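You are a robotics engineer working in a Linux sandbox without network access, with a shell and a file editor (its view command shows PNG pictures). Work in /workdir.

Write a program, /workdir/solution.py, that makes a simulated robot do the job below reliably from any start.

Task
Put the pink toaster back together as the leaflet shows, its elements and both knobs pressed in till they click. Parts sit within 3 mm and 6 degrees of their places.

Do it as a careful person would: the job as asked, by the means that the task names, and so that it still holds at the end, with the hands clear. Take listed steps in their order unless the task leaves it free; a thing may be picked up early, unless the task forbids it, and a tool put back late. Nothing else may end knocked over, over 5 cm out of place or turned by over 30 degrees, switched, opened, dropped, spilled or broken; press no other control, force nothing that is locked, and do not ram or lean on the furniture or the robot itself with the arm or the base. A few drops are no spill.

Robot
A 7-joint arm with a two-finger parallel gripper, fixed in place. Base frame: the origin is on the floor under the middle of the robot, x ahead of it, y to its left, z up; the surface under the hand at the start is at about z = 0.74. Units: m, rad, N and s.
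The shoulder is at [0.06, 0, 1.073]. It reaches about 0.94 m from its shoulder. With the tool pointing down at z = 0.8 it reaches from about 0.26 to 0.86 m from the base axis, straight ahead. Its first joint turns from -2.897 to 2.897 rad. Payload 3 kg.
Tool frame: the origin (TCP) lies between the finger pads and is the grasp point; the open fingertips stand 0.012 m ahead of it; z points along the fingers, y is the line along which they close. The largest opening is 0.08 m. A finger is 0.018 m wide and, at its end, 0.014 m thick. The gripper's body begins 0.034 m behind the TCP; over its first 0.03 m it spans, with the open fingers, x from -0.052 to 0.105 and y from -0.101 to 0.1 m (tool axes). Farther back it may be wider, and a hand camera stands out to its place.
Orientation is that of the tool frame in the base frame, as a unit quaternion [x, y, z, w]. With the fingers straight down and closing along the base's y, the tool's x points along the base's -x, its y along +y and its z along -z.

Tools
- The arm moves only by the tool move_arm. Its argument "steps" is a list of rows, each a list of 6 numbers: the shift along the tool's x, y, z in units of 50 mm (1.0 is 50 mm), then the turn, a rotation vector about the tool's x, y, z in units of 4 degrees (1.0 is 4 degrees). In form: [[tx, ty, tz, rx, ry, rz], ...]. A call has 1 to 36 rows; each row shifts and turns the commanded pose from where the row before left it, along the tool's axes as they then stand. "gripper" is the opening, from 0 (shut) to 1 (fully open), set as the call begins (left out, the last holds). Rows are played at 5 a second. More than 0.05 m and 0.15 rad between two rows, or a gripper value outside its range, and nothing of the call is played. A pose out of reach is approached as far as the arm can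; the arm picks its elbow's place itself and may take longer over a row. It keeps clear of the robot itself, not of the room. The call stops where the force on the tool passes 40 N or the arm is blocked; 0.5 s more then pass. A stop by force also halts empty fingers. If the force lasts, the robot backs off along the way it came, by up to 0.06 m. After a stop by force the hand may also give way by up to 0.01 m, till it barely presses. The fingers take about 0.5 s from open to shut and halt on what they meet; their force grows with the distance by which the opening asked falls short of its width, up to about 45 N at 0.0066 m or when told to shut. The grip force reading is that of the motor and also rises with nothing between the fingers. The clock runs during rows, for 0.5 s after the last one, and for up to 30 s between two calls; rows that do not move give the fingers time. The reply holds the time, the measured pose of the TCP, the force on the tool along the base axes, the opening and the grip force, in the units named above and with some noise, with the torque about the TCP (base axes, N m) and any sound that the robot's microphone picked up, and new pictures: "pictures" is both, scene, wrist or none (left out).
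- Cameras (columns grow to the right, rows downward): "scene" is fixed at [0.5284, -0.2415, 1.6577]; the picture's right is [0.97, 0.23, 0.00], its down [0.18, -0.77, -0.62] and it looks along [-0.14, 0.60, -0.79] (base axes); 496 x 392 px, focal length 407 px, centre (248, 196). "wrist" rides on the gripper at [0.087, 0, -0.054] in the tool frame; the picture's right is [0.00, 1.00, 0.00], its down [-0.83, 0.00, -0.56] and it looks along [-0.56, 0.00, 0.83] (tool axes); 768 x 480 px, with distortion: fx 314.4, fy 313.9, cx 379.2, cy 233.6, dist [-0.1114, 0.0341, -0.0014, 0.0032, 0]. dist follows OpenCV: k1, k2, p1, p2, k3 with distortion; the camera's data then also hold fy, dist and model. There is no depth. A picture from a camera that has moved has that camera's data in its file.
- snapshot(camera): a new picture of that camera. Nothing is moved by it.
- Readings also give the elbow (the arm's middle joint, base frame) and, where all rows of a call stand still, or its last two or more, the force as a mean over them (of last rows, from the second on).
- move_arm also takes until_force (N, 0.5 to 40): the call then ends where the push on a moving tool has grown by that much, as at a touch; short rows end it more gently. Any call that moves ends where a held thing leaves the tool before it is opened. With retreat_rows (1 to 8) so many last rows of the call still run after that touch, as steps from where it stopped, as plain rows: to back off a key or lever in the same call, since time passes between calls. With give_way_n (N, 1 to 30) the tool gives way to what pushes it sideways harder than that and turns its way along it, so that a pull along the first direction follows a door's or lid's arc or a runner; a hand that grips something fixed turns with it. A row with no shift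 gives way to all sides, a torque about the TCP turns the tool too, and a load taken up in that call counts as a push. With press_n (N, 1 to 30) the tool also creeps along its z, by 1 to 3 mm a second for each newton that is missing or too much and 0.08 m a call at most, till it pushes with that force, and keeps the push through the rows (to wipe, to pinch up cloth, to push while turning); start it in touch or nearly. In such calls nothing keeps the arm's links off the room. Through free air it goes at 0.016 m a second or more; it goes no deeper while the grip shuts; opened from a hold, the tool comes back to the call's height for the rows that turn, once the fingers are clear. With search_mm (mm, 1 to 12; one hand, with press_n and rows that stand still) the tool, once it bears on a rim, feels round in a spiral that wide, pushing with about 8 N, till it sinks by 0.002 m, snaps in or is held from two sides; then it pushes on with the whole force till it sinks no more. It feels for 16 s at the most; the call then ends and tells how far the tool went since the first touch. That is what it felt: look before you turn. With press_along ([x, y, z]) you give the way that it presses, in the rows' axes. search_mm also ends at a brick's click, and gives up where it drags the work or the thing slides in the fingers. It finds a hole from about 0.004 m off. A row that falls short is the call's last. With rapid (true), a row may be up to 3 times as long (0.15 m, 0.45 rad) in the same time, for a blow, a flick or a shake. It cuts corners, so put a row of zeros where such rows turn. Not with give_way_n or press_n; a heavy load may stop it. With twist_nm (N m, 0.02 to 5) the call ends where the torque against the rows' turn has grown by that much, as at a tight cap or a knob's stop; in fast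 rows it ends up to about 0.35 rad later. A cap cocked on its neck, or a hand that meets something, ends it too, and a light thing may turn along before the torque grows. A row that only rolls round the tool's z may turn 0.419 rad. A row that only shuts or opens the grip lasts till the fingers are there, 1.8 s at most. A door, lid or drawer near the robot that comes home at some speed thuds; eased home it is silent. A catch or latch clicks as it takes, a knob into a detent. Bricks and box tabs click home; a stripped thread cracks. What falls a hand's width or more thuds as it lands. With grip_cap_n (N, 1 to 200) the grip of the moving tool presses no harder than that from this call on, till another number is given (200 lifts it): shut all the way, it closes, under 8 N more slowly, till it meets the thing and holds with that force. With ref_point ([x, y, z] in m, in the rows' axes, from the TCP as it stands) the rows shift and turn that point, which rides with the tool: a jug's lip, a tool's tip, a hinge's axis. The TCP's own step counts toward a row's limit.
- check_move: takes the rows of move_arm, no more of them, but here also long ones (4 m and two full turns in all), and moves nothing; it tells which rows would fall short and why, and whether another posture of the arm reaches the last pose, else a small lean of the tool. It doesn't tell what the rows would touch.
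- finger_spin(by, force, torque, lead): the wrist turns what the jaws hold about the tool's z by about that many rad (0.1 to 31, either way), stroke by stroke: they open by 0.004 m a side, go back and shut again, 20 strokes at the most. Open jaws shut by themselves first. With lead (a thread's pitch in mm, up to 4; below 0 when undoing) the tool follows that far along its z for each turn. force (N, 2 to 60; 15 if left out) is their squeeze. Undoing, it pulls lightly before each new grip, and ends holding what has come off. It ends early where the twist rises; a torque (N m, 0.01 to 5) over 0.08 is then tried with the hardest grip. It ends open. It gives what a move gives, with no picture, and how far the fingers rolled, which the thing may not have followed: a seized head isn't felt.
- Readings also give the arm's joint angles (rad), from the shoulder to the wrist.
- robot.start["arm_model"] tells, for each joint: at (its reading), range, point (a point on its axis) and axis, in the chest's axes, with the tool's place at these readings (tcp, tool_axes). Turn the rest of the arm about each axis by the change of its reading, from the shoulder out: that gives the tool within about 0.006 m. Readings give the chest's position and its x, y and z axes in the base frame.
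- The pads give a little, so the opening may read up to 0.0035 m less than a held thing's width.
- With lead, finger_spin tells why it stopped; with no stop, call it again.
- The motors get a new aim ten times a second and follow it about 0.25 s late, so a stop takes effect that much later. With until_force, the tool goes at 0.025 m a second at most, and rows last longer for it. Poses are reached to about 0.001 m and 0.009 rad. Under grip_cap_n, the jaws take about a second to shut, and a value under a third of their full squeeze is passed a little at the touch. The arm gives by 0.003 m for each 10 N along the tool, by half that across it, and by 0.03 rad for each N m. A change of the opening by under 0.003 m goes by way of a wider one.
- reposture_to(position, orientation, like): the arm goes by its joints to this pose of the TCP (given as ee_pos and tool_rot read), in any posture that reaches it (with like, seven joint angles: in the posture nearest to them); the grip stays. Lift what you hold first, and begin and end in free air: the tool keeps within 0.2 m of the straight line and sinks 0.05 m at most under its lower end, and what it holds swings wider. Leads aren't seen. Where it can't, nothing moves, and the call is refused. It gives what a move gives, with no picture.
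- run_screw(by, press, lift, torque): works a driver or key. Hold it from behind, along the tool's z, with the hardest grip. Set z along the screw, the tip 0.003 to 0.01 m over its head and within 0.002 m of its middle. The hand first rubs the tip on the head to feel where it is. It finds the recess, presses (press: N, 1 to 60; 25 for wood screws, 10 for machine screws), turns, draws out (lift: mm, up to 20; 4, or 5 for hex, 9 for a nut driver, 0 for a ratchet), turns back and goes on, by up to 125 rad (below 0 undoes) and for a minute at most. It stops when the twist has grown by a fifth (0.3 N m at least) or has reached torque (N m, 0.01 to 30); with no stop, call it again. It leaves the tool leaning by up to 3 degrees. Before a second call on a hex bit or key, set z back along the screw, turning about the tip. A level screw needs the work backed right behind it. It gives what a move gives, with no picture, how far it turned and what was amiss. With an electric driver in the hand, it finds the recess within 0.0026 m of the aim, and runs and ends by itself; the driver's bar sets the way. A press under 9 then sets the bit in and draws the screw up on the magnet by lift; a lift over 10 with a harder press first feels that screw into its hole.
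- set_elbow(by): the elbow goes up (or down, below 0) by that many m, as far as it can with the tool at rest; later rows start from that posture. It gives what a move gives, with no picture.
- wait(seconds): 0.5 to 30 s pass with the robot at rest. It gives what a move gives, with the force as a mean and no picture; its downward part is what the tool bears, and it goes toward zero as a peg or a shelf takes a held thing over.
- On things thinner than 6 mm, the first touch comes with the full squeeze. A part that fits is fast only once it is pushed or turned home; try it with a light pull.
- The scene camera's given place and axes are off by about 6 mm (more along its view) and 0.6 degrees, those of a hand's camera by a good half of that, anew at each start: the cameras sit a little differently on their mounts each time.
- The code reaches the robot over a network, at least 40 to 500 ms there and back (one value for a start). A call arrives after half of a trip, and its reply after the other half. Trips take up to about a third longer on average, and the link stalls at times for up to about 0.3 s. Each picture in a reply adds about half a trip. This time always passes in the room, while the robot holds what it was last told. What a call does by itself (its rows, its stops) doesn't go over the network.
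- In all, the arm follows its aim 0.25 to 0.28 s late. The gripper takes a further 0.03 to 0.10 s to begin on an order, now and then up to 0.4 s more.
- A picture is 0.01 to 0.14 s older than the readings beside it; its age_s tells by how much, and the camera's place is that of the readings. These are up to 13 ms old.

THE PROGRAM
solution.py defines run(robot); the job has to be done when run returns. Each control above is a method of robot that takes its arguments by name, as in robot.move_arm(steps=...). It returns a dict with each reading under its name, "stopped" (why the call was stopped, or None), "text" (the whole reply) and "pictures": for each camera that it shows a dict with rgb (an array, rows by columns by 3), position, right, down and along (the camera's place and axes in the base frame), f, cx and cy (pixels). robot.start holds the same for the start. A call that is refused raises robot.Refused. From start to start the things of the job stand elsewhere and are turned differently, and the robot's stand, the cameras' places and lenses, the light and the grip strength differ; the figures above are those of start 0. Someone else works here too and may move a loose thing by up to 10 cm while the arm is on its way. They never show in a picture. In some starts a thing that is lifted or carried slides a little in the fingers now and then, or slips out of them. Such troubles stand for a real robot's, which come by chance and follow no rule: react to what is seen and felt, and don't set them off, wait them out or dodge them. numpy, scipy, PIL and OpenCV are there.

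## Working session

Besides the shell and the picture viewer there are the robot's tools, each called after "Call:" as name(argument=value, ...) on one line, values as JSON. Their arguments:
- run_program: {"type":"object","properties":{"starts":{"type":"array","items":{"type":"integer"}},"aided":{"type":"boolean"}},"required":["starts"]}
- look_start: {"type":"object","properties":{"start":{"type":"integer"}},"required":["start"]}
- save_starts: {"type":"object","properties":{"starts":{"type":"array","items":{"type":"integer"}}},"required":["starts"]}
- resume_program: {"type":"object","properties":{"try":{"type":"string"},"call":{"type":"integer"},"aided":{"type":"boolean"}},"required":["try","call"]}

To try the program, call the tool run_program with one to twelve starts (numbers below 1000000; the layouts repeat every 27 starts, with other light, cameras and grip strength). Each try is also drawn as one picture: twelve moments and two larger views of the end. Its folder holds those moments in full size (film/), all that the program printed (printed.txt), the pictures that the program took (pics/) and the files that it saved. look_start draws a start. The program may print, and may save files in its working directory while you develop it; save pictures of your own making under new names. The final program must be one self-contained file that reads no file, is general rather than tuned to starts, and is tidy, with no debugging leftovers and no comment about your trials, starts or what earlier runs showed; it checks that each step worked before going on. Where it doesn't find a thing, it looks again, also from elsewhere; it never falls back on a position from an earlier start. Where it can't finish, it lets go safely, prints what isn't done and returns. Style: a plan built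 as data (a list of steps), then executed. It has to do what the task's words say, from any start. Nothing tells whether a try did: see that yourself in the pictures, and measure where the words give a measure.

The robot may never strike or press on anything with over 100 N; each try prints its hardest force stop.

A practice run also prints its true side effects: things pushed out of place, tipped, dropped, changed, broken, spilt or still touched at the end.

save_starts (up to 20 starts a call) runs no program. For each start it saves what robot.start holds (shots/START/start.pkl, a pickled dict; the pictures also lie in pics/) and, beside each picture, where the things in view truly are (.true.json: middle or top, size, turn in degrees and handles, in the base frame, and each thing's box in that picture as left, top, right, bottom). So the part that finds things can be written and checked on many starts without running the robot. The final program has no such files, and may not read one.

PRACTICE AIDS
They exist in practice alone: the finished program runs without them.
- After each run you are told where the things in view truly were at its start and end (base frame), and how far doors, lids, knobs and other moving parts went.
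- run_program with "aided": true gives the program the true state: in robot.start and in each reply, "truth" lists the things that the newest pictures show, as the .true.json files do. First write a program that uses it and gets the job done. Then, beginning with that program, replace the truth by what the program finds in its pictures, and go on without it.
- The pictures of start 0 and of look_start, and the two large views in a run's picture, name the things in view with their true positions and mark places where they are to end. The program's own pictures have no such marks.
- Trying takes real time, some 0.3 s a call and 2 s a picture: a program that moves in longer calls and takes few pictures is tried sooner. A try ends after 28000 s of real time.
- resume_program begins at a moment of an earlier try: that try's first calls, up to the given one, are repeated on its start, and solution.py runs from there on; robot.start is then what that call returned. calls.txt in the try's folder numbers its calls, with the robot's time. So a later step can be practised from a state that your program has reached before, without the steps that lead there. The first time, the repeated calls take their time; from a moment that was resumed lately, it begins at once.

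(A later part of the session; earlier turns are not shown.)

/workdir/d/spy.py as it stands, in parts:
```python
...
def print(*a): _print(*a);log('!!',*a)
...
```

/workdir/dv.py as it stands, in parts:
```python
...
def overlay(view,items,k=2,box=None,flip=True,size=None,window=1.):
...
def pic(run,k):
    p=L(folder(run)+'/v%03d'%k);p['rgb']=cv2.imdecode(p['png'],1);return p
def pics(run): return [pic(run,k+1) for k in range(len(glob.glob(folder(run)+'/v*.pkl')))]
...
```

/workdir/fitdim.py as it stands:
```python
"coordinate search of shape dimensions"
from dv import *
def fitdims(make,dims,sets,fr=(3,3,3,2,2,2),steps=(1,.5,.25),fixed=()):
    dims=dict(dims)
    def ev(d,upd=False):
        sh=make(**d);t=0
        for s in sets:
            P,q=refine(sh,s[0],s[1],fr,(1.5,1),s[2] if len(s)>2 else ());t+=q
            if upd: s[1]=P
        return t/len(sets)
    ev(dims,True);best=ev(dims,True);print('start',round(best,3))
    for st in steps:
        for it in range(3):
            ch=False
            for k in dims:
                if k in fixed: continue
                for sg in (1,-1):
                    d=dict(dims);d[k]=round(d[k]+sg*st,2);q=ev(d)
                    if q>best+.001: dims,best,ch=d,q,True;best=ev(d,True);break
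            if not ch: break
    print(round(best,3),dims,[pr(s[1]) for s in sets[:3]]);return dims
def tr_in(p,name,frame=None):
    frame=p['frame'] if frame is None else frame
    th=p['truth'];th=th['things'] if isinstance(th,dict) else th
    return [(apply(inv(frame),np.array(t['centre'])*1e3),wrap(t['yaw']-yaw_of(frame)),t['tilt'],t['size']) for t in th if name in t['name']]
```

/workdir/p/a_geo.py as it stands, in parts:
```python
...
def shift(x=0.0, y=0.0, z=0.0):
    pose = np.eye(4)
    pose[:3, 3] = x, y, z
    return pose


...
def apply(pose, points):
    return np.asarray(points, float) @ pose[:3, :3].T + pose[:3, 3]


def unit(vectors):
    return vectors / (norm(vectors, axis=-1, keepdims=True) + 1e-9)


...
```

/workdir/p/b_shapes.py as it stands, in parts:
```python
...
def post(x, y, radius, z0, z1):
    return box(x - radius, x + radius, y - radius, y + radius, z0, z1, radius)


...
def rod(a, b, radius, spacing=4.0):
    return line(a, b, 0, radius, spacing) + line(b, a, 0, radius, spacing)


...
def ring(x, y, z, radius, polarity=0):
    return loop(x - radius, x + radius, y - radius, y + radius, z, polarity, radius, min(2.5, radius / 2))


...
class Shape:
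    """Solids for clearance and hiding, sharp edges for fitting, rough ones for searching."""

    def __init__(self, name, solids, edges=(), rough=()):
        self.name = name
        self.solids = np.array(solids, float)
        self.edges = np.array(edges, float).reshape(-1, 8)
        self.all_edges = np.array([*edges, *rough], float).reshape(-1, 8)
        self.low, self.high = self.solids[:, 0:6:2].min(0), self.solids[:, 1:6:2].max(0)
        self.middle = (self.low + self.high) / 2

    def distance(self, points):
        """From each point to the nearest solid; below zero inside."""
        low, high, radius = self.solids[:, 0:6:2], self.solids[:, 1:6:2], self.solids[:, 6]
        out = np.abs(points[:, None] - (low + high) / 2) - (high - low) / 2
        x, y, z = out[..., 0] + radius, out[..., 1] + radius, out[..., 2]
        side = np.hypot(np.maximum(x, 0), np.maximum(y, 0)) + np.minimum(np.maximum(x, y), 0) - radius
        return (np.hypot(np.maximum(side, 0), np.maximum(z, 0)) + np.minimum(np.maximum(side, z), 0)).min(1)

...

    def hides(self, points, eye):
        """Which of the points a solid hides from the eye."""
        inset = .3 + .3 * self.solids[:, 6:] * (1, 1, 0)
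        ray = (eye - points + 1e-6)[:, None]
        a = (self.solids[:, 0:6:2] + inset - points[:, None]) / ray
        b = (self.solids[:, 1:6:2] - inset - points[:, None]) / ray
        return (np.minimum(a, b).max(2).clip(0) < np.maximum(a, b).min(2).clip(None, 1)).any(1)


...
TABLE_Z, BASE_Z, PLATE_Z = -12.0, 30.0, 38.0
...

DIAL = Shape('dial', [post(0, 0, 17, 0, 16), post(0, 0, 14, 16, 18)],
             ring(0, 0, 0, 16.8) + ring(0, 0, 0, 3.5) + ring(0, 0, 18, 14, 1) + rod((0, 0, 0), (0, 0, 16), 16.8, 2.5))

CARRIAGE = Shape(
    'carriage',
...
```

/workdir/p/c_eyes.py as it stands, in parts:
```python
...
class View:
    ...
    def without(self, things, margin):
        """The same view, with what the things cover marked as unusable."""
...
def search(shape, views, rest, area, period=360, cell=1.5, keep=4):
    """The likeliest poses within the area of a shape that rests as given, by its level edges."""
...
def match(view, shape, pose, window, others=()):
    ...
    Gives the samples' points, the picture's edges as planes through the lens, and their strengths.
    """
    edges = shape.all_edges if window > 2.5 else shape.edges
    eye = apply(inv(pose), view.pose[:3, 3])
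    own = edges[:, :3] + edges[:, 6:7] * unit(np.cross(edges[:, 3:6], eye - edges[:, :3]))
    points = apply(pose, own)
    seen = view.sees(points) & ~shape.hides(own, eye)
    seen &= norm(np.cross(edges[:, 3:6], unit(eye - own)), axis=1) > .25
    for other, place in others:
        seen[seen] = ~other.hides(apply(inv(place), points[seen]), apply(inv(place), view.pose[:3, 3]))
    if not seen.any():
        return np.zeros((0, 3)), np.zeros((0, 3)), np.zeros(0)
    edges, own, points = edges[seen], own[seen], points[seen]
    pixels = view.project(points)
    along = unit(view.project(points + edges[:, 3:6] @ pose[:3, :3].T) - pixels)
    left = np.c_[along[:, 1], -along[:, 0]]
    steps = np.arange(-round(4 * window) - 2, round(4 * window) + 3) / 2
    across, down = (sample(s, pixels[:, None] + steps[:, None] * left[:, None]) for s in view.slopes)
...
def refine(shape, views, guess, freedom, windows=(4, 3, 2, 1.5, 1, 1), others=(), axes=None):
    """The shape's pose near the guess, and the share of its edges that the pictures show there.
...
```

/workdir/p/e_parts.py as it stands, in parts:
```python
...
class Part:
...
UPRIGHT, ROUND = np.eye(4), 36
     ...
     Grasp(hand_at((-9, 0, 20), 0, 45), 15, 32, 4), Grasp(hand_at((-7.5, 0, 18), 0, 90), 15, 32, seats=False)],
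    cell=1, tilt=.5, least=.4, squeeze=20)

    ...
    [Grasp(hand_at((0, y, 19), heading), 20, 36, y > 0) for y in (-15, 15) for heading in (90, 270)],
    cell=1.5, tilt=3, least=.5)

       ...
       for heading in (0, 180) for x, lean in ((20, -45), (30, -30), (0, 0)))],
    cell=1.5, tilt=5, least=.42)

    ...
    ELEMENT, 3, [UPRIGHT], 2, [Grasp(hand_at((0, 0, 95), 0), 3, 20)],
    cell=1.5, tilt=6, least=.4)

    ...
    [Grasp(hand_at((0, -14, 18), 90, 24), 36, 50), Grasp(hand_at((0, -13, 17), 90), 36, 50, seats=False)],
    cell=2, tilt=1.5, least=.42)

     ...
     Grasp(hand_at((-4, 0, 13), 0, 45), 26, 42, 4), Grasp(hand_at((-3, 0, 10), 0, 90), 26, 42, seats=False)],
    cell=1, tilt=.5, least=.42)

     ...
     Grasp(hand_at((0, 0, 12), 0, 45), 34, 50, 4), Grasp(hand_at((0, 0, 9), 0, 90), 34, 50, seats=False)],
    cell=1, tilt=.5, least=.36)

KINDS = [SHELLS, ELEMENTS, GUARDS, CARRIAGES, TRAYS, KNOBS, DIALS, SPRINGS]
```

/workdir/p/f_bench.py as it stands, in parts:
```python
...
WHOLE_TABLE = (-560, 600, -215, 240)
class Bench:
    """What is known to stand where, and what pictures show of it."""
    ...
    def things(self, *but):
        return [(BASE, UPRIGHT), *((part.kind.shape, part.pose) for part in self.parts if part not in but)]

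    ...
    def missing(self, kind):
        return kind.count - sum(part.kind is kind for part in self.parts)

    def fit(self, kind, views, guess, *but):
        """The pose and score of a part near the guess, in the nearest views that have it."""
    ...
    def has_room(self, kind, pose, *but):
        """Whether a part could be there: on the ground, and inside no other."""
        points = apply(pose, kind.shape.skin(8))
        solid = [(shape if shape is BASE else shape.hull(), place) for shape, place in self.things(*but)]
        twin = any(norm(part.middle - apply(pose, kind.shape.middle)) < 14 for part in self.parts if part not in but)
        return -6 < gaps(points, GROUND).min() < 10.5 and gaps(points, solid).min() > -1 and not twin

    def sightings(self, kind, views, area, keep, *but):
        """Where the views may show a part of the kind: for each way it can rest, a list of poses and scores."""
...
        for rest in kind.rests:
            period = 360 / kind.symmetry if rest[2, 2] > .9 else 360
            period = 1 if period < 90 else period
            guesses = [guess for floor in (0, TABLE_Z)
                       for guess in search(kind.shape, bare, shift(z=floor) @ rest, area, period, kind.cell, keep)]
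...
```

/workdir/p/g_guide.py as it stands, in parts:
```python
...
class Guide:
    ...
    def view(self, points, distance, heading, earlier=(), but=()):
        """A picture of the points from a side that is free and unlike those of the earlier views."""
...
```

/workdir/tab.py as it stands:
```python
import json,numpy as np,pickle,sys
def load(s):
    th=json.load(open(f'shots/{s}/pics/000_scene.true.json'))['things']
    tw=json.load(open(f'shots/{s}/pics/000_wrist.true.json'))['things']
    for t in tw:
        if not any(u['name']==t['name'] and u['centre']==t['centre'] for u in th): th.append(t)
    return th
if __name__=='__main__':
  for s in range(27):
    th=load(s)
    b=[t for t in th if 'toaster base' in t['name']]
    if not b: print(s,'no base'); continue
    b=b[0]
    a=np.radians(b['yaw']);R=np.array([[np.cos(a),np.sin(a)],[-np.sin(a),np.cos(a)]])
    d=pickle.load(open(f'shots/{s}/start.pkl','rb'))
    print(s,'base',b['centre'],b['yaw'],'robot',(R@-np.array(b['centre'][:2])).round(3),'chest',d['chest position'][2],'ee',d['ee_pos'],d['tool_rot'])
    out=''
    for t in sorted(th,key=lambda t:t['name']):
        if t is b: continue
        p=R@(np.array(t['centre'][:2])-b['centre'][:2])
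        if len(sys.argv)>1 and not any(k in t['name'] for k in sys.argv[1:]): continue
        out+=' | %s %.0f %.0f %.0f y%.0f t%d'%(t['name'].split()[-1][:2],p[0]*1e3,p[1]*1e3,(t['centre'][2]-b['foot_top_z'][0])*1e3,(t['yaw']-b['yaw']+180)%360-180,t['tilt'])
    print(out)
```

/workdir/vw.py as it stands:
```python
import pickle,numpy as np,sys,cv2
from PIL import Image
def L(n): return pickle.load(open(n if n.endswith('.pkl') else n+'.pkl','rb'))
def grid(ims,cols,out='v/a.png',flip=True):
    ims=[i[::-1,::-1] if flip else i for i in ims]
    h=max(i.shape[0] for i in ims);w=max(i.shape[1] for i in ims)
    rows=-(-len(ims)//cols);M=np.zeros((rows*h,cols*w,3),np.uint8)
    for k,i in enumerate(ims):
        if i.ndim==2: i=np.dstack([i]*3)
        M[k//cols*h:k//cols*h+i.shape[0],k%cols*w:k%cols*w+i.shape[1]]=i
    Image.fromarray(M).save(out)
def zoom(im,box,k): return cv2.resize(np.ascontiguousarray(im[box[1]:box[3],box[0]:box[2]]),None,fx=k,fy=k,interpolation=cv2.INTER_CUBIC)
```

Call:
run_program(starts=[29,47,32,41], aided=true)

```text
start 29: the program ran to its end; ended at 251 s after 93 calls; force stops 0; side effects: toaster spring0 is still touched; picture: runs/013_start29/film.png
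truly, at the start (base frame, m): copper spring middle [0.614, 0.391, 0.767], turned 87.0 degrees; copper spring middle [0.445, 0.263, 0.767], turned 38.0 degrees; bread carriage middle [0.475, -0.082, 0.773], turned -90.0 degrees; wire guard middle [0.615, -0.11, 0.79], turned 0.0 degrees; wire guard middle [0.615, -0.18, 0.79], turned 0.0 degrees; pink toaster shell middle [0.633, 0.545, 0.817], turned -90.0 degrees; crumb tray middle [0.495, 0.567, 0.762], turned 0.0 degrees; heating element middle [0.615, 0.043, 0.801], turned 0.0 degrees; heating element middle [0.615, 0.0, 0.801], turned 0.0 degrees; heating element middle [0.615, -0.043, 0.801], turned 0.0 degrees; red lever knob middle [0.429, 0.358, 0.762], turned -172.0 degrees; cream dial middle [0.499, 0.082, 0.761], turned 74.0 degrees; toaster parts board middle [0.562, 0.225, 0.754], turned -90.0 degrees; toaster base middle [0.62, 0.233, 0.81], turned -90.0 degrees; toaster leaflet middle [0.815, -0.085, 0.873], turned -90.0 degrees
truly, at the end (base frame, m): copper spring middle [0.648, 0.132, 0.901], turned 17.0 degrees; copper spring middle [0.445, 0.263, 0.767], turned 38.0 degrees; bread carriage middle [0.475, -0.082, 0.773], turned -90.0 degrees; wire guard middle [0.615, -0.11, 0.79], turned 0.0 degrees; wire guard middle [0.615, -0.18, 0.79], turned 0.0 degrees; pink toaster shell middle [0.633, 0.545, 0.817], turned -90.0 degrees; heating element middle [0.615, 0.043, 0.801], turned 0.0 degrees; heating element middle [0.615, 0.0, 0.801], turned 0.0 degrees; heating element middle [0.615, -0.043, 0.801], turned 0.0 degrees; cream dial middle [0.499, 0.082, 0.761], turned 74.0 degrees; toaster base middle [0.62, 0.233, 0.81], turned -90.0 degrees; toaster parts board middle [0.562, 0.225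, 0.754], turned -90.0 degrees; toaster leaflet middle [0.815, -0.085, 0.873], turned -90.0 degrees
EXC

start 47: the program ran to its end; ended at 222 s after 87 calls; force stops 0; side effects: toaster spring0 is still touched; picture: runs/013_start47/film.png
truly, at the start (base frame, m): copper spring middle [0.226, 0.585, 0.767], turned -164.0 degrees; copper spring middle [0.264, 0.608, 0.755], turned 172.0 degrees; bread carriage middle [0.429, 0.101, 0.773], turned -45.0 degrees; wire guard middle [0.548, 0.18, 0.79], turned 45.0 degrees; wire guard middle [0.653, 0.033, 0.753], turned 178.0 degrees; pink toaster shell middle [0.098, 0.656, 0.817], turned -45.0 degrees; crumb tray middle [-0.016, 0.574, 0.762], turned 45.0 degrees; heating element middle [0.44, 0.288, 0.801], turned 45.0 degrees; heating element middle [0.47, 0.258, 0.801], turned 45.0 degrees; heating element middle [0.501, 0.228, 0.801], turned 45.0 degrees; red lever knob middle [0.329, 0.23, 0.762], turned -66.0 degrees; cream dial middle [0.106, 0.462, 0.761], turned -71.0 degrees; toaster base middle [0.309, 0.426, 0.81], turned -45.0 degrees; toaster parts board middle [0.274, 0.38, 0.754], turned -45.0 degrees; toaster leaflet middle [0.672, 0.339, 0.873], turned -45.0 degrees
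truly, at the end (base frame, m): copper spring middle [0.4, 0.374, 0.9], turned -144.0 degrees; copper spring middle [0.264, 0.608, 0.755], turned 172.0 degrees; bread carriage middle [0.429, 0.101, 0.773], turned -45.0 degrees; wire guard middle [0.548, 0.18, 0.79], turned 45.0 degrees; wire guard middle [0.653, 0.033, 0.753], turned 178.0 degrees; pink toaster shell middle [0.098, 0.656, 0.817], turned -45.0 degrees; crumb tray middle [-0.016, 0.574, 0.762], turned 45.0 degrees; heating element middle [0.44, 0.288, 0.801], turned 45.0 degrees; heating element middle [0.47, 0.258, 0.801], turned 45.0 degrees; heating element middle [0.501, 0.228, 0.801], turned 45.0 degrees; red lever knob middle [0.329, 0.23, 0.762], turned -66.0 degrees; cream dial middle [0.106, 0.462, 0.761], turned -71.0 degrees; toaster base middle [0.309, 0.426, 0.81], turned -45.0 degrees; toaster parts board middle [0.274, 0.38, 0.754], turned -45.0 degrees; toaster leaflet middle [0.672, 0.339, 0.873], turned -45.0 degrees
EXC

start 32: the program ran to its end; ended at 231 s after 90 calls; force stops 0; side effects: toaster spring0 is still touched; picture: runs/013_start32/film.png
truly, at the start (base frame, m): copper spring middle [0.482, 0.269, 0.767], turned -135.0 degrees; bread carriage middle [0.525, -0.032, 0.773], turned -90.0 degrees; wire guard middle [0.665, -0.06, 0.79], turned 0.0 degrees; wire guard middle [0.665, -0.13, 0.79], turned 0.0 degrees; pink toaster shell middle [0.683, 0.595, 0.817], turned -90.0 degrees; crumb tray middle [0.545, 0.617, 0.762], turned 0.0 degrees; heating element middle [0.665, 0.093, 0.801], turned 0.0 degrees; heating element middle [0.665, 0.05, 0.801], turned 0.0 degrees; heating element middle [0.665, 0.007, 0.801], turned 0.0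 degrees; red lever knob middle [0.487, 0.347, 0.762], turned 12.0 degrees; cream dial middle [0.517, 0.457, 0.761], turned 162.0 degrees; toaster parts board middle [0.612, 0.275, 0.754], turned -90.0 degrees; toaster base middle [0.67, 0.283, 0.81], turned -90.0 degrees
truly, at the end (base frame, m): copper spring middle [0.698, 0.182, 0.9], turned -163.0 degrees; copper spring middle [0.768, 0.426, 0.755], turned -4.0 degrees; bread carriage middle [0.525, -0.032, 0.773], turned -90.0 degrees; wire guard middle [0.665, -0.06, 0.79], turned 0.0 degrees; wire guard middle [0.665, -0.13, 0.79], turned 0.0 degrees; pink toaster shell middle [0.683, 0.595, 0.817], turned -90.0 degrees; crumb tray middle [0.545, 0.617, 0.762], turned 0.0 degrees; heating element middle [0.665, 0.093, 0.801], turned 0.0 degrees; heating element middle [0.665, 0.05, 0.801], turned 0.0 degrees; heating element middle [0.665, 0.007, 0.801], turned 0.0 degrees; red lever knob middle [0.487, 0.347, 0.762], turned 12.0 degrees; cream dial middle [0.517, 0.457, 0.761], turned 162.0 degrees; toaster base middle [0.67, 0.283, 0.81], turned -90.0 degrees; toaster parts board middle [0.612, 0.275, 0.754], turned -90.0 degrees; toaster leaflet middle [0.865, -0.035, 0.873], turned -90.0 degrees; pink mailer front wall middle [0.571, 0.22, 0.522], turned to -0.4 degrees (shut 90.0, open 0.0)
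truly, parts that move: pink mailer front wall turns from 90 (shut) to 0 (open) degrees: -0.4 at the start, -0.4 to -0.4 on the way, -0.4 at the end; pink mailer left front ear turns from 90 (shut) to 0 (open) degrees: -0 at the start, -0 to -0 on the way, -0 at the end; pink mailer right front ear turns from 90 (shut) to 0 (open) degrees: 0.3 at the start, 0.3 to 0.3 on the way, 0.3 at the end
EXC

start 41: the program ran to its end; ended at 428 s after 172 calls; force stops 0; side effects: toaster spring1 is still touched; picture: runs/013_start41/film.png
truly, at the start (base frame, m): copper spring middle [0.205, 0.602, 0.767], turned 166.0 degrees; bread carriage middle [0.571, 0.242, 0.773], turned -45.0 degrees; wire guard middle [0.799, 0.201, 0.778], turned -174.0 degrees; wire guard middle [0.739, 0.272, 0.79], turned 45.0 degrees; pink toaster shell middle [0.239, 0.798, 0.817], turned -45.0 degrees; crumb tray middle [0.126, 0.716, 0.762], turned 45.0 degrees; heating element middle [0.582, 0.43, 0.801], turned 45.0 degrees; heating element middle [0.612, 0.399, 0.801], turned 45.0 degrees; heating element middle [0.642, 0.369, 0.801], turned 45.0 degrees; red lever knob middle [0.347, 0.411, 0.762], turned -148.0 degrees; cream dial middle [0.149, 0.589, 0.761], turned 47.0 degrees
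truly, at the end (base frame, m): copper spring middle [0.317, 0.836, 0.755], turned 145.0 degrees; copper spring middle [0.542, 0.516, 0.9], turned 140.0 degrees; bread carriage middle [0.571, 0.242, 0.773], turned -45.0 degrees; wire guard middle [0.799, 0.201, 0.778], turned -174.0 degrees; wire guard middle [0.739, 0.272, 0.79], turned 45.0 degrees; pink toaster shell middle [0.239, 0.798, 0.817], turned -45.0 degrees; crumb tray middle [0.126, 0.716, 0.762], turned 45.0 degrees; heating element middle [0.581, 0.43, 0.801], turned 45.0 degrees; heating element middle [0.612, 0.399, 0.801], turned 45.0 degrees; heating element middle [0.642, 0.369, 0.801], turned 45.0 degrees; red lever knob middle [0.347, 0.411, 0.762], turned -148.0 degrees; cream dial middle [0.149, 0.589, 0.761], turned 47.0 degrees; toaster base middle [0.451, 0.567, 0.81], turned -45.0 degrees; toaster parts board middle [0.415, 0.521, 0.754], turned -45.0 degrees; toaster leaflet middle [0.813, 0.48, 0.873], turned -45.0 degrees
truly, parts that move: pink mailer left front ear turns from 90 (shut) to 0 (open) degrees: 0 at the start, 0 to 0 on the way, 0 at the end
back spring: the spring slipped out of the fingers
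EXC
```

```bash
cd /workdir; grep -v -e 'travel<view' -e 'PIC.*survey' -e 'find_base' runs/013_start41/log.txt | cut -c1-260; tail -12 runs/013_start29/log.txt | cut -c1-200
```

```text
short row 2, 3 (row 2: the arm is stretched; short by 0.026 m and 0.052 rad; no clear posture reaches the last pose
BASE [455.3 573.9 751.2][-45. 0. 0.] mount [-0.5 -1.8 4.6][-0.1 -0.2 -0.5] 5
52 PIC 17 inspect
55 PIC 18 inspect
FIT inspect 0.52 element [277 -12 50] y90 t3 true+[0.2 -0.5 0. ] y90 t3 d [0.2 0.1 -0.2]
INSPECT True element [277 -12 50] y90 t3 true+[0.1 -0.4 0.1] y90 t3
58 PIC 19 inspect
61 PIC 20 inspect
FIT inspect 0.42 dial [-228 -205 10] y1 t0 true+[0.3 -0.6 0.3] y92 t0 d [0.1 0.6 0.3]
INSPECT True dial [-228 -205 10] y1 t0 true+[0.3 -0.6 0.3] y92 t0
64 PIC 21 inspect
67 PIC 22 inspect
FIT inspect 0.29 spring [326 -61 7] y-89 t90 true+[-522.4 -96.4 8.5] y-149 t0 d [-0.4 -1. -0.2]
INSPECT False spring [326 -60 8] y-91 t90 true+[-522.8 -97.4 8.3] y-149 t0
70 PIC 23 inspect
73 PIC 24 inspect
FIT inspect 0.18 spring [326 26 7] y93 t90 true+[-522.5 -183.2 8.6] y-149 t0 d [-0.4 0.4 -0.3]
INSPECT False spring [326 26 8] y93 t90 true+[-523.1 -182.9 8.3] y-149 t0
76 PIC 25 inspect
79 PIC 26 inspect
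FIT inspect 0.15 spring [325 -19 7] y92 t90 true+[-522.1 -138.3 8.4] y-149 t0 d [-1. -0.5 -0.1]
INSPECT False spring [326 -18 8] y-90 t90 true+[-523.1 -138.8 8.3] y-149 t0
SURVEY element [234 -12 50] | element [191 -13 50] | element [277 -12 50] | guard [414 -12 38] | guard [507 -20 26] | carriage [316 -152 21] | tray [-333 -133 9] | knob [38 -191 10] | dial [-228 -205 10] | spring [-197 -156 15]
== STEP back spring cpu 187 wall 468
82 PIC 27 inspect
85 PIC 28 inspect
FIT inspect 0.47 spring [-197 -156 15] y0 t0 true+[0.3 -0.9 0.6] y-149 t0 d [0.3 -0.1 -0. ]
INSPECT True spring [-197 -156 15] y0 t0 true+[0.3 -0.9 0.9] y-149 t0
PLAN spring seat 1 g0 [-197 -156 28] h190 l-0 -> [101 21 92] h140 l0
88 t255 travel<take [-196.8 -155.7 72.3] h190 l-0 e[0.3 0.5 -0.6] F[0 0 0] w32.0
89 PIC 29 take
FIT take 0.53 spring [-198 -156 15] y-0 t0 true+[1.1 -0.7 1. ] y-149 t0 d [-0.8 -0.2 -0.1]
90 t257 settle<take [-197. -155.2 52.3] h190 l-0 e[0.1 1. 0.4] F[1 1 0] w32.0
91 t258 settle<take [-197.3 -156.4 52.2] h190 l-0 e[-0.1 0.3 0.2] F[-1 0 0] w32.0
92 t260 creep<take [-197.7 -156.6 28.5] h190 l-0 e[-0.4 0. 0.4] F[0 0 -1] w32.0
93 t263 grip<take [-197.7 -156.6 28. ] h190 l-0 F[0 0 0] w14.0
94 t265 take<insert [-197.4 -156.2 48.4] h190 l-0 e[0.1 0.4 0.3] F[0 0 0] w14.0
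95 t268 travel<insert [5.7 -36.4 166.8] h156 l-0 e[-95.3 -57.7 5.7] F[4 1 -2] w0.3 stopped in row 11: the held thing left the tool ['thud']
!! back spring: the spring slipped out of the fingers
98 PIC 30 seek
101 PIC 31 seek
104 PIC 32 seek
FIT inspect 0.00 spring [122 98 -5] y-180 t90 true+[-251.7 -215. 20.4] y-155 t0 d [0. 0. 0.]
INSPECT False spring [122 98 -5] y-180 t90 true+[-251.7 -215. 20.4] y-155 t0
140 PIC 44 inspect
143 PIC 45 inspect
FIT inspect 0.15 spring [326 28 7] y-95 t90 true+[-455.4 -145.1 8.4] y-155 t0 d [-0.2 0.8 -0.3]
INSPECT False spring [326 28 8] y-98 t90 true+[-455.6 -144.3 8.1] y-155 t0
146 PIC 46 inspect
149 PIC 47 inspect
FIT inspect 0.15 spring [326 0 8] y93 t90 true+[-455.2 -117. 8.3] y-155 t0 d [-0.5 0.4 -0.2]
INSPECT False spring [326 0 8] y92 t90 true+[-455.7 -116.7 8.1] y-155 t0
152 PIC 48 inspect
155 PIC 49 inspect
FIT inspect 0.28 spring [325 -61 8] y-90 t90 true+[-455.1 -56.2 8.3] y-155 t0 d [-0.4 -0.8 -0. ]
INSPECT False spring [326 -60 8] y-90 t90 true+[-455.6 -57. 8.3] y-155 t0
SURVEY element [234 -12 50] | element [191 -13 50] | element [277 -12 50] | guard [414 -12 38] | guard [507 -20 26] | carriage [316 -152 21] | tray [-333 -133 9] | knob [38 -191 10] | dial [-228 -205 10] | spring [-131 -116 15]
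158 PIC 50 inspect
161 PIC 51 inspect
FIT inspect 0.53 spring [-130 -116 15] y-0 t0 true+[0.8 -0.3 0.7] y-155 t0 d [0.8 -0.2 0. ]
INSPECT True spring [-130 -116 15] y-0 t0 true+[0.8 -0.3 0.7] y-155 t0
PLAN spring seat 1 g0 [-130 -116 28] h160 l0 -> [102 21 92] h140 l0
164 t414 travel<take [-131.1 -117.1 73.4] h160 l-0 e[-0.6 -0.6 0.3] F[0 0 0] w31.6
165 PIC 52 take
FIT take 0.52 spring [-131 -116 15] y-0 t0 true+[1.1 -0.3 0.8] y-155 t0 d [-0.4 -0. -0.1]
166 t416 settle<take [-130.3 -116.5 52.2] h160 l0 e[0.1 -0. 0.1] F[-1 0 -1] w31.6
167 t418 creep<take [-131.5 -116.7 28.1] h160 l0 e[-1.1 -0.2 -0. ] F[0 0 0] w31.6
168 t420 grip<take [-131.1 -116.8 28. ] h160 l0 F[0 0 0] w14.3
169 t422 take<insert [-130.8 -116.6 48.3] h160 l0 e[-0. -0. 0.2] F[0 0 0] w14.3
170 t426 travel<insert [101.3 21.8 160.9] h140 l0 e[0.2 0.4 0. ] F[0 0 -1] w14.3
171 PIC 53 insert HELD spring [102 21 148] y-20 t0 true+[1. 0.5 -0.8] y-175 t0
172 t428 settle<insert [101.3 21.9 160.8] h140 l0 e[0.2 0.6 -0.1] F[0 0 0] w14.3
Traceback (most recent call last): File "solution.py", line 1333, in run try: _run(Spy(robot)) ~~~~^^^^^^^^^^^^ File "solution.py", line 1262, in run while to_do and fitter.complete(to_do[0]): ~~~~~~~~~~~~~~~^^^^^^^^^^ File "solution.py", line 1304, in w out=o
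END cpu 225 wall 621
85 PIC 28 take
FIT take 0.29 spring [-157 -13 15] y0 t0 true+[-0. 0.4 0.2] y177 t0 d [-0.3 -0. -0.1]
86 t239 settle<take [-155.5 -12.8 52.5] h180 l15 e[0. 0.4 0.6] F[0 0 0] w31.8
87 t241 creep<take [-155.5 -12.5 28.2] h180 l15 e[0. 0.6 0.1] F[-1 0 0] w31.8
88 t243 grip<take [-155.4 -12.7 28.4] h180 l15 F[0 0 0] w14.7
89 t245 take<insert [-155.5 -12.6 48.2] h180 l15 e[-0. 0.3 -0. ] F[1 0 0] w14.7
90 t249 travel<insert [102.2 18. 162. ] h110 l15 e[0.2 -1.4 0.6] F[0 0 0] w14.7
91 PIC 29 insert HELD spring [102 20 149] y-70 t0 true+[-0.7 -0.3 -0.4] y107 t1
92 t250 settle<insert [101.3 18.7 161.7] h110 l15 e[-0.7 -0.7 0.3] F[0 0 1] w14.7
93 t251 settle<insert [101.9 19.2 162.1] h110 l15 e[-0.5 -0.5 0.6] F[0 0 0] w14.7
Traceback (most recent call last): File "solution.py", line 1333, in run try: _run(Spy(robot)) ~~~~^^^^^^^^^^^^ File "solution.py", line 1262, in run while to_do and fitter.complete(to_do[0]): ~~~~~~~
END cpu 231 wall 530
```

```bash
cd /workdir; tail -2 runs/013_start29/log.txt | head -1 | rev | cut -c1-330 | rev; for s in 29 47 32; do grep -e SURVEY -e BASE -e INSPECT -e PLAN -e STEP runs/013_start$s/log.txt | cut -c1-250; done; python -c "
from dv import *
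grid([cv2.resize(pic(41,k)['rgb'],None,fx=.66,fy=.66,interpolation=cv2.INTER_AREA) for k in range(5,11)],3)"; nproc; uptime
```

```text
BASE [626.8 233.7 751.9][-90. 0. 0.] mount [2.1 -1.7 2. ][0.2 -0.2 0.1] 6
INSPECT True element [277 -12 49] y90 t3 true+[0.2 0.2 -0.2] y90 t3
INSPECT True guard [344 -12 38] y90 t0 true+[0.1 0.3 -0. ] y90 t0
INSPECT False dial [152 -128 10] y0 t0 true+[0.1 0.1 -0.4] y164 t0
INSPECT False dial [410 89 5] y-2 t90 true+[-258.1 -216.8 4.5] y164 t0
INSPECT True spring [-157 -13 15] y0 t0 true+[-0.4 0.2 0.1] y177 t0
SURVEY shell [-311 5 66] | element [191 -12 50] | element [234 -12 50] | element [277 -12 49] | guard [414 -12 38] | guard [344 -12 38] | carriage [316 -152 21] | tray [-333 -132 9] | knob [-124 -199 10] | spring [-29 -182 15] | spring [-157 -13 15]
== STEP back spring cpu 229 wall 510
INSPECT True spring [-157 -13 15] y0 t0 true+[-0.3 0.3 0.2] y177 t0
PLAN spring seat 1 g1 [-156 -13 28] h180 l15 -> [102 20 92] h110 l15
BASE [313.4 431.4 751.5][-45.1 0. 0. ] mount [-3.7 -2.5 -1.8][0.2 -0. 0.4] 6
INSPECT True dial [-169 -125 9] y0 t0 true+[0.4 0. 0. ] y-26 t0
INSPECT True spring [-160 90 3] y-0 t0 true+[-0.1 -0.3 0.2] y-143 t0
SURVEY shell [-311 6 66] | element [191 -12 50] | element [234 -12 50] | element [277 -12 50] | guard [344 -12 38] | guard [521 -42 3] | carriage [316 -152 21] | tray [-333 -132 9] | knob [154 -132 10] | dial [-169 -125 9] | spring [-171 46 15] | spr
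== STEP back spring cpu 217 wall 480
INSPECT True spring [-171 46 15] y0 t0 true+[0.5 0.5 0.2] y-119 t0
PLAN spring seat 1 g2 [-169 47 28] h200 l25 -> [103 23 92] h220 l25
BASE [676.9 283.2 751.9][-90. 0. 0.] mount [-2.3 -0.1 -4.5][0.1 -0.1 -0.3] 6
INSPECT True dial [-174 -160 9] y0 t0 true+[0.4 0.3 0.2] y-108 t0
INSPECT True spring [14 -195 15] y0 t0 true+[-0.2 0.3 0.2] y-45 t0
INSPECT False spring [286 8 7] y-87 t90 true+[-272.2 -203.4 7.8] y-45 t0
INSPECT False spring [-34 77 -5] y-139 t90 true+[-109.2 14. 7.9] y86 t0
SURVEY shell [-312 6 65] | element [234 -12 50] | element [191 -12 50] | element [275 -12 50] | guard [414 -12 38] | guard [343 -12 38] | carriage [316 -152 21] | tray [-333 -132 8] | knob [-63 -190 10] | dial [-174 -160 9] | spring [14 -195 15]
== STEP back spring cpu 183 wall 427
INSPECT True spring [14 -195 15] y0 t0 true+[-0. 0.1 0.2] y-45 t0
PLAN spring seat 1 g0 [14 -195 28] h170 l0 -> [101 21 92] h140 l0
2
 17:47:34 up  1:04,  0 users,  load average: 0.33, 2.12, 2.03bash: rev: command not found
bash: rev: command not found
```

View /workdir/v/a.png

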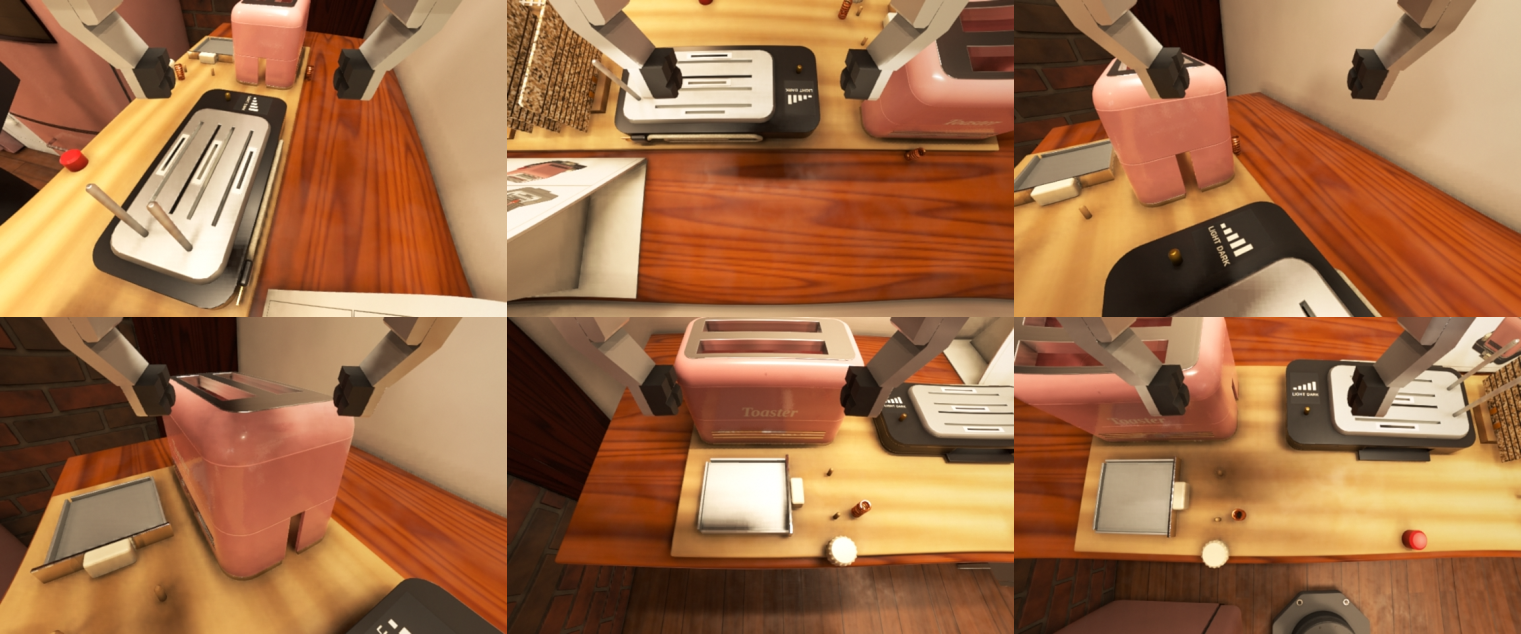

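```bash
cd /workdir; tail -2 runs/013_start29/log.txt | head -1 | python -c "print(input()[-330:])"; grep -B3 'INSPECT.*dial' runs/013_start{29,47,32,41}/log.txt | grep -e PIC -e FIT | cut -c10-120; cat > t11.py <<'E'
from fitdim import *
ims=[]
for s in (29,47,32,41):
    P=pics(s);n=0
    for p in P:
        if p['tag']=='inspect' and p['parts'][-1][0]=='dial' and n<2:
            v=view(p);Q=p['parts'][-1][1];n+=1
            Q,q=refine(DIAL,[v],Q,(3,3,.3,.3,.3,1));ims.append(overlay(v,[(DIAL,Q)],4,size=(96,96)))
grid(ims,4,flip=False)
E
python t11.py
```

```text
~~~~~~^^^^^^ File "solution.py", line 1212, in work_toward self.insert(step, transfer) ~~~~~~~~~~~^^^^^^^^^^^^^^^^ File "solution.py", line 1163, in insert if self.advance(step, step.entry + 4, step=5) > step.entry + 7: ~~~~~~~~~~~~^^^^^^^^^^^^^^^^^^^^^^^^^^^^^^ TypeError: Fitter.advance() got multiple values for argument 'step'
start29/log.txt-69 PIC 23 inspect
start29/log.txt-FIT inspect 0.29 dial [152 -128 10] y1 t0 true+[0.2 0.2 -0.5] y164 t0 d [-0.2 -0.2 0.2]
start29/log.txt-FIT inspect 0.00 dial [410 89 5] y-2 t90 true+[-258.1 -216.8 4.5] y164 t0 d [0. 0. 0.]
start47/log.txt-57 PIC 19 inspect
start47/log.txt-FIT inspect 0.39 dial [-169 -125 9] y0 t0 true+[0.4 0. 0. ] y-26 t0 d [0. -0.3 0.3]
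start32/log.txt-57 PIC 19 inspect
start32/log.txt-FIT inspect 0.38 dial [-174 -160 9] y1 t0 true+[0.3 0.3 -0. ] y-108 t0 d [-0.7 -0.3 -0.2]
start41/log.txt-61 PIC 20 inspect
start41/log.txt-FIT inspect 0.42 dial [-228 -205 10] y1 t0 true+[0.3 -0.6 0.3] y92 t0 d [0.1 0.6 0.3]
```

View /workdir/v/a.png

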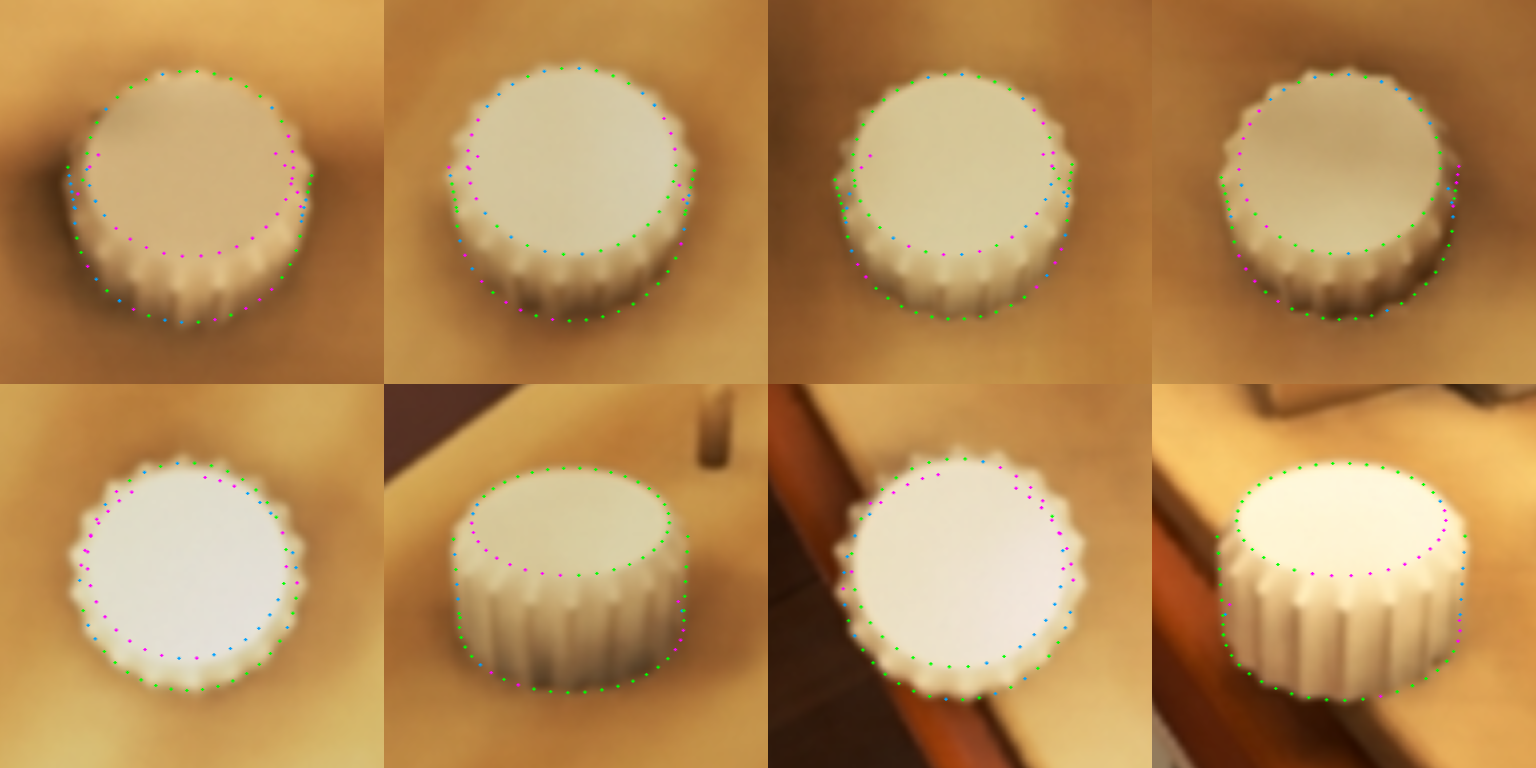

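```bash
cd /workdir; python - <<'E'
def sub(f,*pairs):
    s=open(f).read()
    for a,b in pairs:
        assert a in s,(f,a)
        s=s.replace(a,b)
    open(f,'w').write(s)
def cut(f,a,b,new):
    s=open(f).read();i=s.index(a);j=s.index(b,i) if b else len(s);open(f,'w').write(s[:i]+new+s[j:])
import inspect
open('ed.py','w').write('''def sub(f,*pairs):
    s=open(f).read()
    for a,b in pairs:
        assert a in s,(f,a)
        s=s.replace(a,b)
    open(f,'w').write(s)
def cut(f,a,b,new):
    s=open(f).read();i=s.index(a);j=s.index(b,i) if b else len(s);open(f,'w').write(s[:i]+new+s[j:])
''')
sub('p/b_shapes.py',
('''    """Solids for clearance and hiding, sharp edges for fitting, rough ones for searching."""

    def __init__(self, name, solids, edges=(), rough=()):
        self.name = name
''','''    """Solids for clearance and hiding, sharp edges for fitting, rough ones for searching.

    The edges of a plain shape only show where they are its outline.
    """

    def __init__(self, name, solids, edges=(), rough=(), plain=False):
        self.name, self.plain = name, plain
'''),
('''    def hides(self''','''    def backs(self, points, eye):
        """Which of the points the eye sees against the shape itself."""
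        beyond = points[:, None] + unit(points - eye)[:, None] * np.arange(0, 30, 2)[:, None]
        return (self.distance(beyond.reshape(-1, 3)).reshape(len(points), -1) < 0).any(1)

    def hides(self'''))
cut('p/b_shapes.py',"DIAL = Shape","CARRIAGE =","""DIAL = Shape('dial', [post(0, 0, 16.6, 0, 15), post(0, 0, 14.2, 15, 18)],
             ring(0, 0, 0, 16.6) + ring(0, 0, 15, 16.6) + ring(0, 0, 18, 14.2) + rod((0, 0, 0), (0, 0, 15), 16.6, 2.5),
             plain=True)

""")
sub('p/c_eyes.py',("""    for other, place in others:
        seen[seen]""","""    if shape.plain:
        side = .8 * unit(np.cross(edges[:, 3:6], eye - own))
        seen &= ~(shape.backs(own + side, eye) & shape.backs(own - side, eye))
    for other, place in others:
        seen[seen]"""))
cut('p/f_bench.py',"    def sightings",None,'''    def sightings(self, kind, views, area, keep, *but):
        """Where the views may show a part of the kind: a list of poses and scores for each way it can rest."""
        bare = [view.without(self.things(*but), 1) for view in views]
        for (level, rest), floor in itertools.product(enumerate(kind.rests), (0, TABLE_Z)):
            period = 360 if level else 1 if kind.symmetry == ROUND else 360 / kind.symmetry
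            guesses = search(kind.shape, bare, shift(z=floor) @ rest, area, period, kind.cell, keep)
            yield [self.fit(kind, views, guess, *but) for guess in guesses if self.has_room(kind, guess, *but)]

    def hidden(self, points, eye, *but):
        return np.any([shape.hides(apply(inv(pose), points), apply(inv(pose), eye))
                       for shape, pose in self.things(*but)], 0)
''')
sub('p/e_parts.py',("cell=1.5, tilt=3, least=.5","cell=2.5, tilt=3, least=.45"),("cell=1.5, tilt=5, least=.42","cell=2, tilt=5, least=.42"),("cell=1.5, tilt=6, least=.4","cell=2, tilt=6, least=.38"),
 ("cell=2, tilt=1.5","cell=2.5, tilt=1.5"),("cell=1, tilt=.5, least=.42","cell=1.5, tilt=.5, least=.36"),("cell=1, tilt=.5, least=.36)\n\nKINDS","cell=1.5, tilt=.5, least=.33)\n\nKINDS"),("cell=1, tilt=.5, least=.4,","cell=1.25, tilt=.5, least=.36,"))
E
python t11.py; cat > t9.py <<'E'
from fitdim import *
def truth(P,name):
    out=[]
    for p in P:
        for t in tr_in(p,name,P[-1]['frame']):
            if all(norm(t[0]-o[0])>8 for o in out): out.append(t)
    return out
cv2.setNumThreads(1)
for s in map(int,sys.argv[1:]):
    P=pics(s)[:16];V=[view(p,P[-1]['frame'],P[-1]['mount']) for p in P];b=Bench()
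    for kind in KINDS:
        t=time.time();sh=kind.shape;T=truth(P,sh.name);txt=''
        for r in b.sightings(kind,V,WHOLE_TABLE,3+2*kind.count):
            n=0
            for Q,q in sorted(r,key=lambda r:-r[1]):
                if not b.has_room(kind,Q): continue
                m=apply(Q,sh.middle);d=min([m-t[0] for t in T],key=norm)
                if q>kind.least+.08 and b.missing(kind): b.parts.append(Part(kind,Q))
                else: n+=1
                if n<2: txt+=' %.2f%s'%(q,d.round().astype(int) if norm(d)<12 else 'X(%d,%d)'%tuple(m[:2]))
            txt+=' /'
            if not b.missing(kind): break
        print(s,sh.name,'%.0fs'%(time.time()-t),txt,flush=True)
E
(OMP_NUM_THREADS=1 python t9.py 27 55 > o1.txt 2>&1 & OMP_NUM_THREADS=1 python t9.py 211 29 > o2.txt 2>&1; wait); cat o1.txt o2.txt
```

```text
27 shell 3s  0.66[0 0 0] /
27 element 7s  0.53[ 0 -1  0] 0.50[ 1 -1  0] 0.37X(190,-46) / 0.28X(-310,-202) /
27 guard 10s  0.58[ 0 -1  0] 0.20X(-327,-193) / 0.64[0 0 0] 0.26X(-333,-194) /
27 carriage 3s  0.69[ 0 -1  0] 0.14X(-243,-180) /
27 tray 4s  0.33[-8 -6  0] / 0.38X(-354,-132) /
27 knob 12s  0.20X(-58,-182) / 0.28[-1  2 -3] / 0.15X(-408,-130) / 0.53[0 0 0] 0.18X(412,-10) /
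27 dial 5s  0.53[ 0 -1  0] 0.20X(215,-63) /
27 spring 15s  0.59[1 0 0] 0.25X(-276,-143) / 0.41[ 0 -1  0] / 0.28X(433,-36) / 0.38X(-260,87) /
55 shell 4s  0.64[1 0 0] 0.13X(342,-153) /
55 element 6s  0.52[2 0 0] 0.50[ 1 -1  0] / 0.30X(-246,-214) /
55 guard 35s  0.59[ 1 -1  0] 0.14X(226,-201) / 0.24X(311,-30) / 0.14X(-78,-192) / 0.23X(-319,-195) / 0.42[ 1 -3  5] / 0.67[ 1 -1  1] /
55 carriage 4s  0.73[0 0 0] 0.12X(-237,-180) /
55 tray 4s  0.30[-7  9  0] / 0.51[-3  0 -9] 0.31X(386,-135) /
55 knob 2s  0.74[0 0 0] 0.21X(-87,-176) /
55 dial 5s  0.34X(-120,94) / 0.55[1 0 0] 0.16X(214,-59) /
55 spring 11s  0.65[1 0 0] 0.14X(223,53) / 0.12X(590,-166) / 0.34X(431,-26) / 0.28X(441,51) /
211 shell 4s  0.55[-1  0  0] 0.14X(138,-147) /
211 element 3s  0.54[0 0 1] 0.53[0 0 1] 0.51[0 0 0] /
211 guard 31s  0.55[0 0 0] 0.28X(-337,-192) / 0.22X(-341,-192) / 0.17X(-352,-187) / 0.18X(-356,-188) / 0.20X(-361,-178) / 0.53[0 0 1] /
211 carriage 3s  0.67[0 0 0] 0.14X(-371,-180) /
211 tray 2s  0.63[ 0  0 -1] /
211 knob 2s  0.65[0 0 0] 0.19X(-186,-158) /
211 dial 3s  0.53[0 0 0] 0.18X(217,-63) /
211 spring 16s  0.62[1 0 0] 0.31[ 0 -1 12] / 0.43[0 0 0] / 0.35X(434,-8) / 0.24X(570,-210) /
29 shell 3s  0.53[ 0 -1  1] 0.15X(365,-144) /
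29 element 3s  0.58[0 0 1] 0.53[0 0 1] 0.48[ 0 -1  1] 0.42X(190,-27) /
29 guard 34s  0.50[0 0 0] / 0.30X(344,-11) / 0.20X(353,-33) / 0.11X(-310,-207) / 0.24X(375,7) / 0.22X(369,-12) /
29 carriage 3s  0.62[0 0 0] 0.10X(-237,-181) /
29 tray 2s  0.59[ 0  0 -1] /
29 knob 2s  0.61[ 0 -1  0] 0.15X(150,-131) /
29 dial 3s  0.46[0 0 0] 0.17X(254,-61) /
29 spring 2s  0.50[ 0 -1  0] 0.47[ 0 -1  0] 0.17X(356,69) /
```

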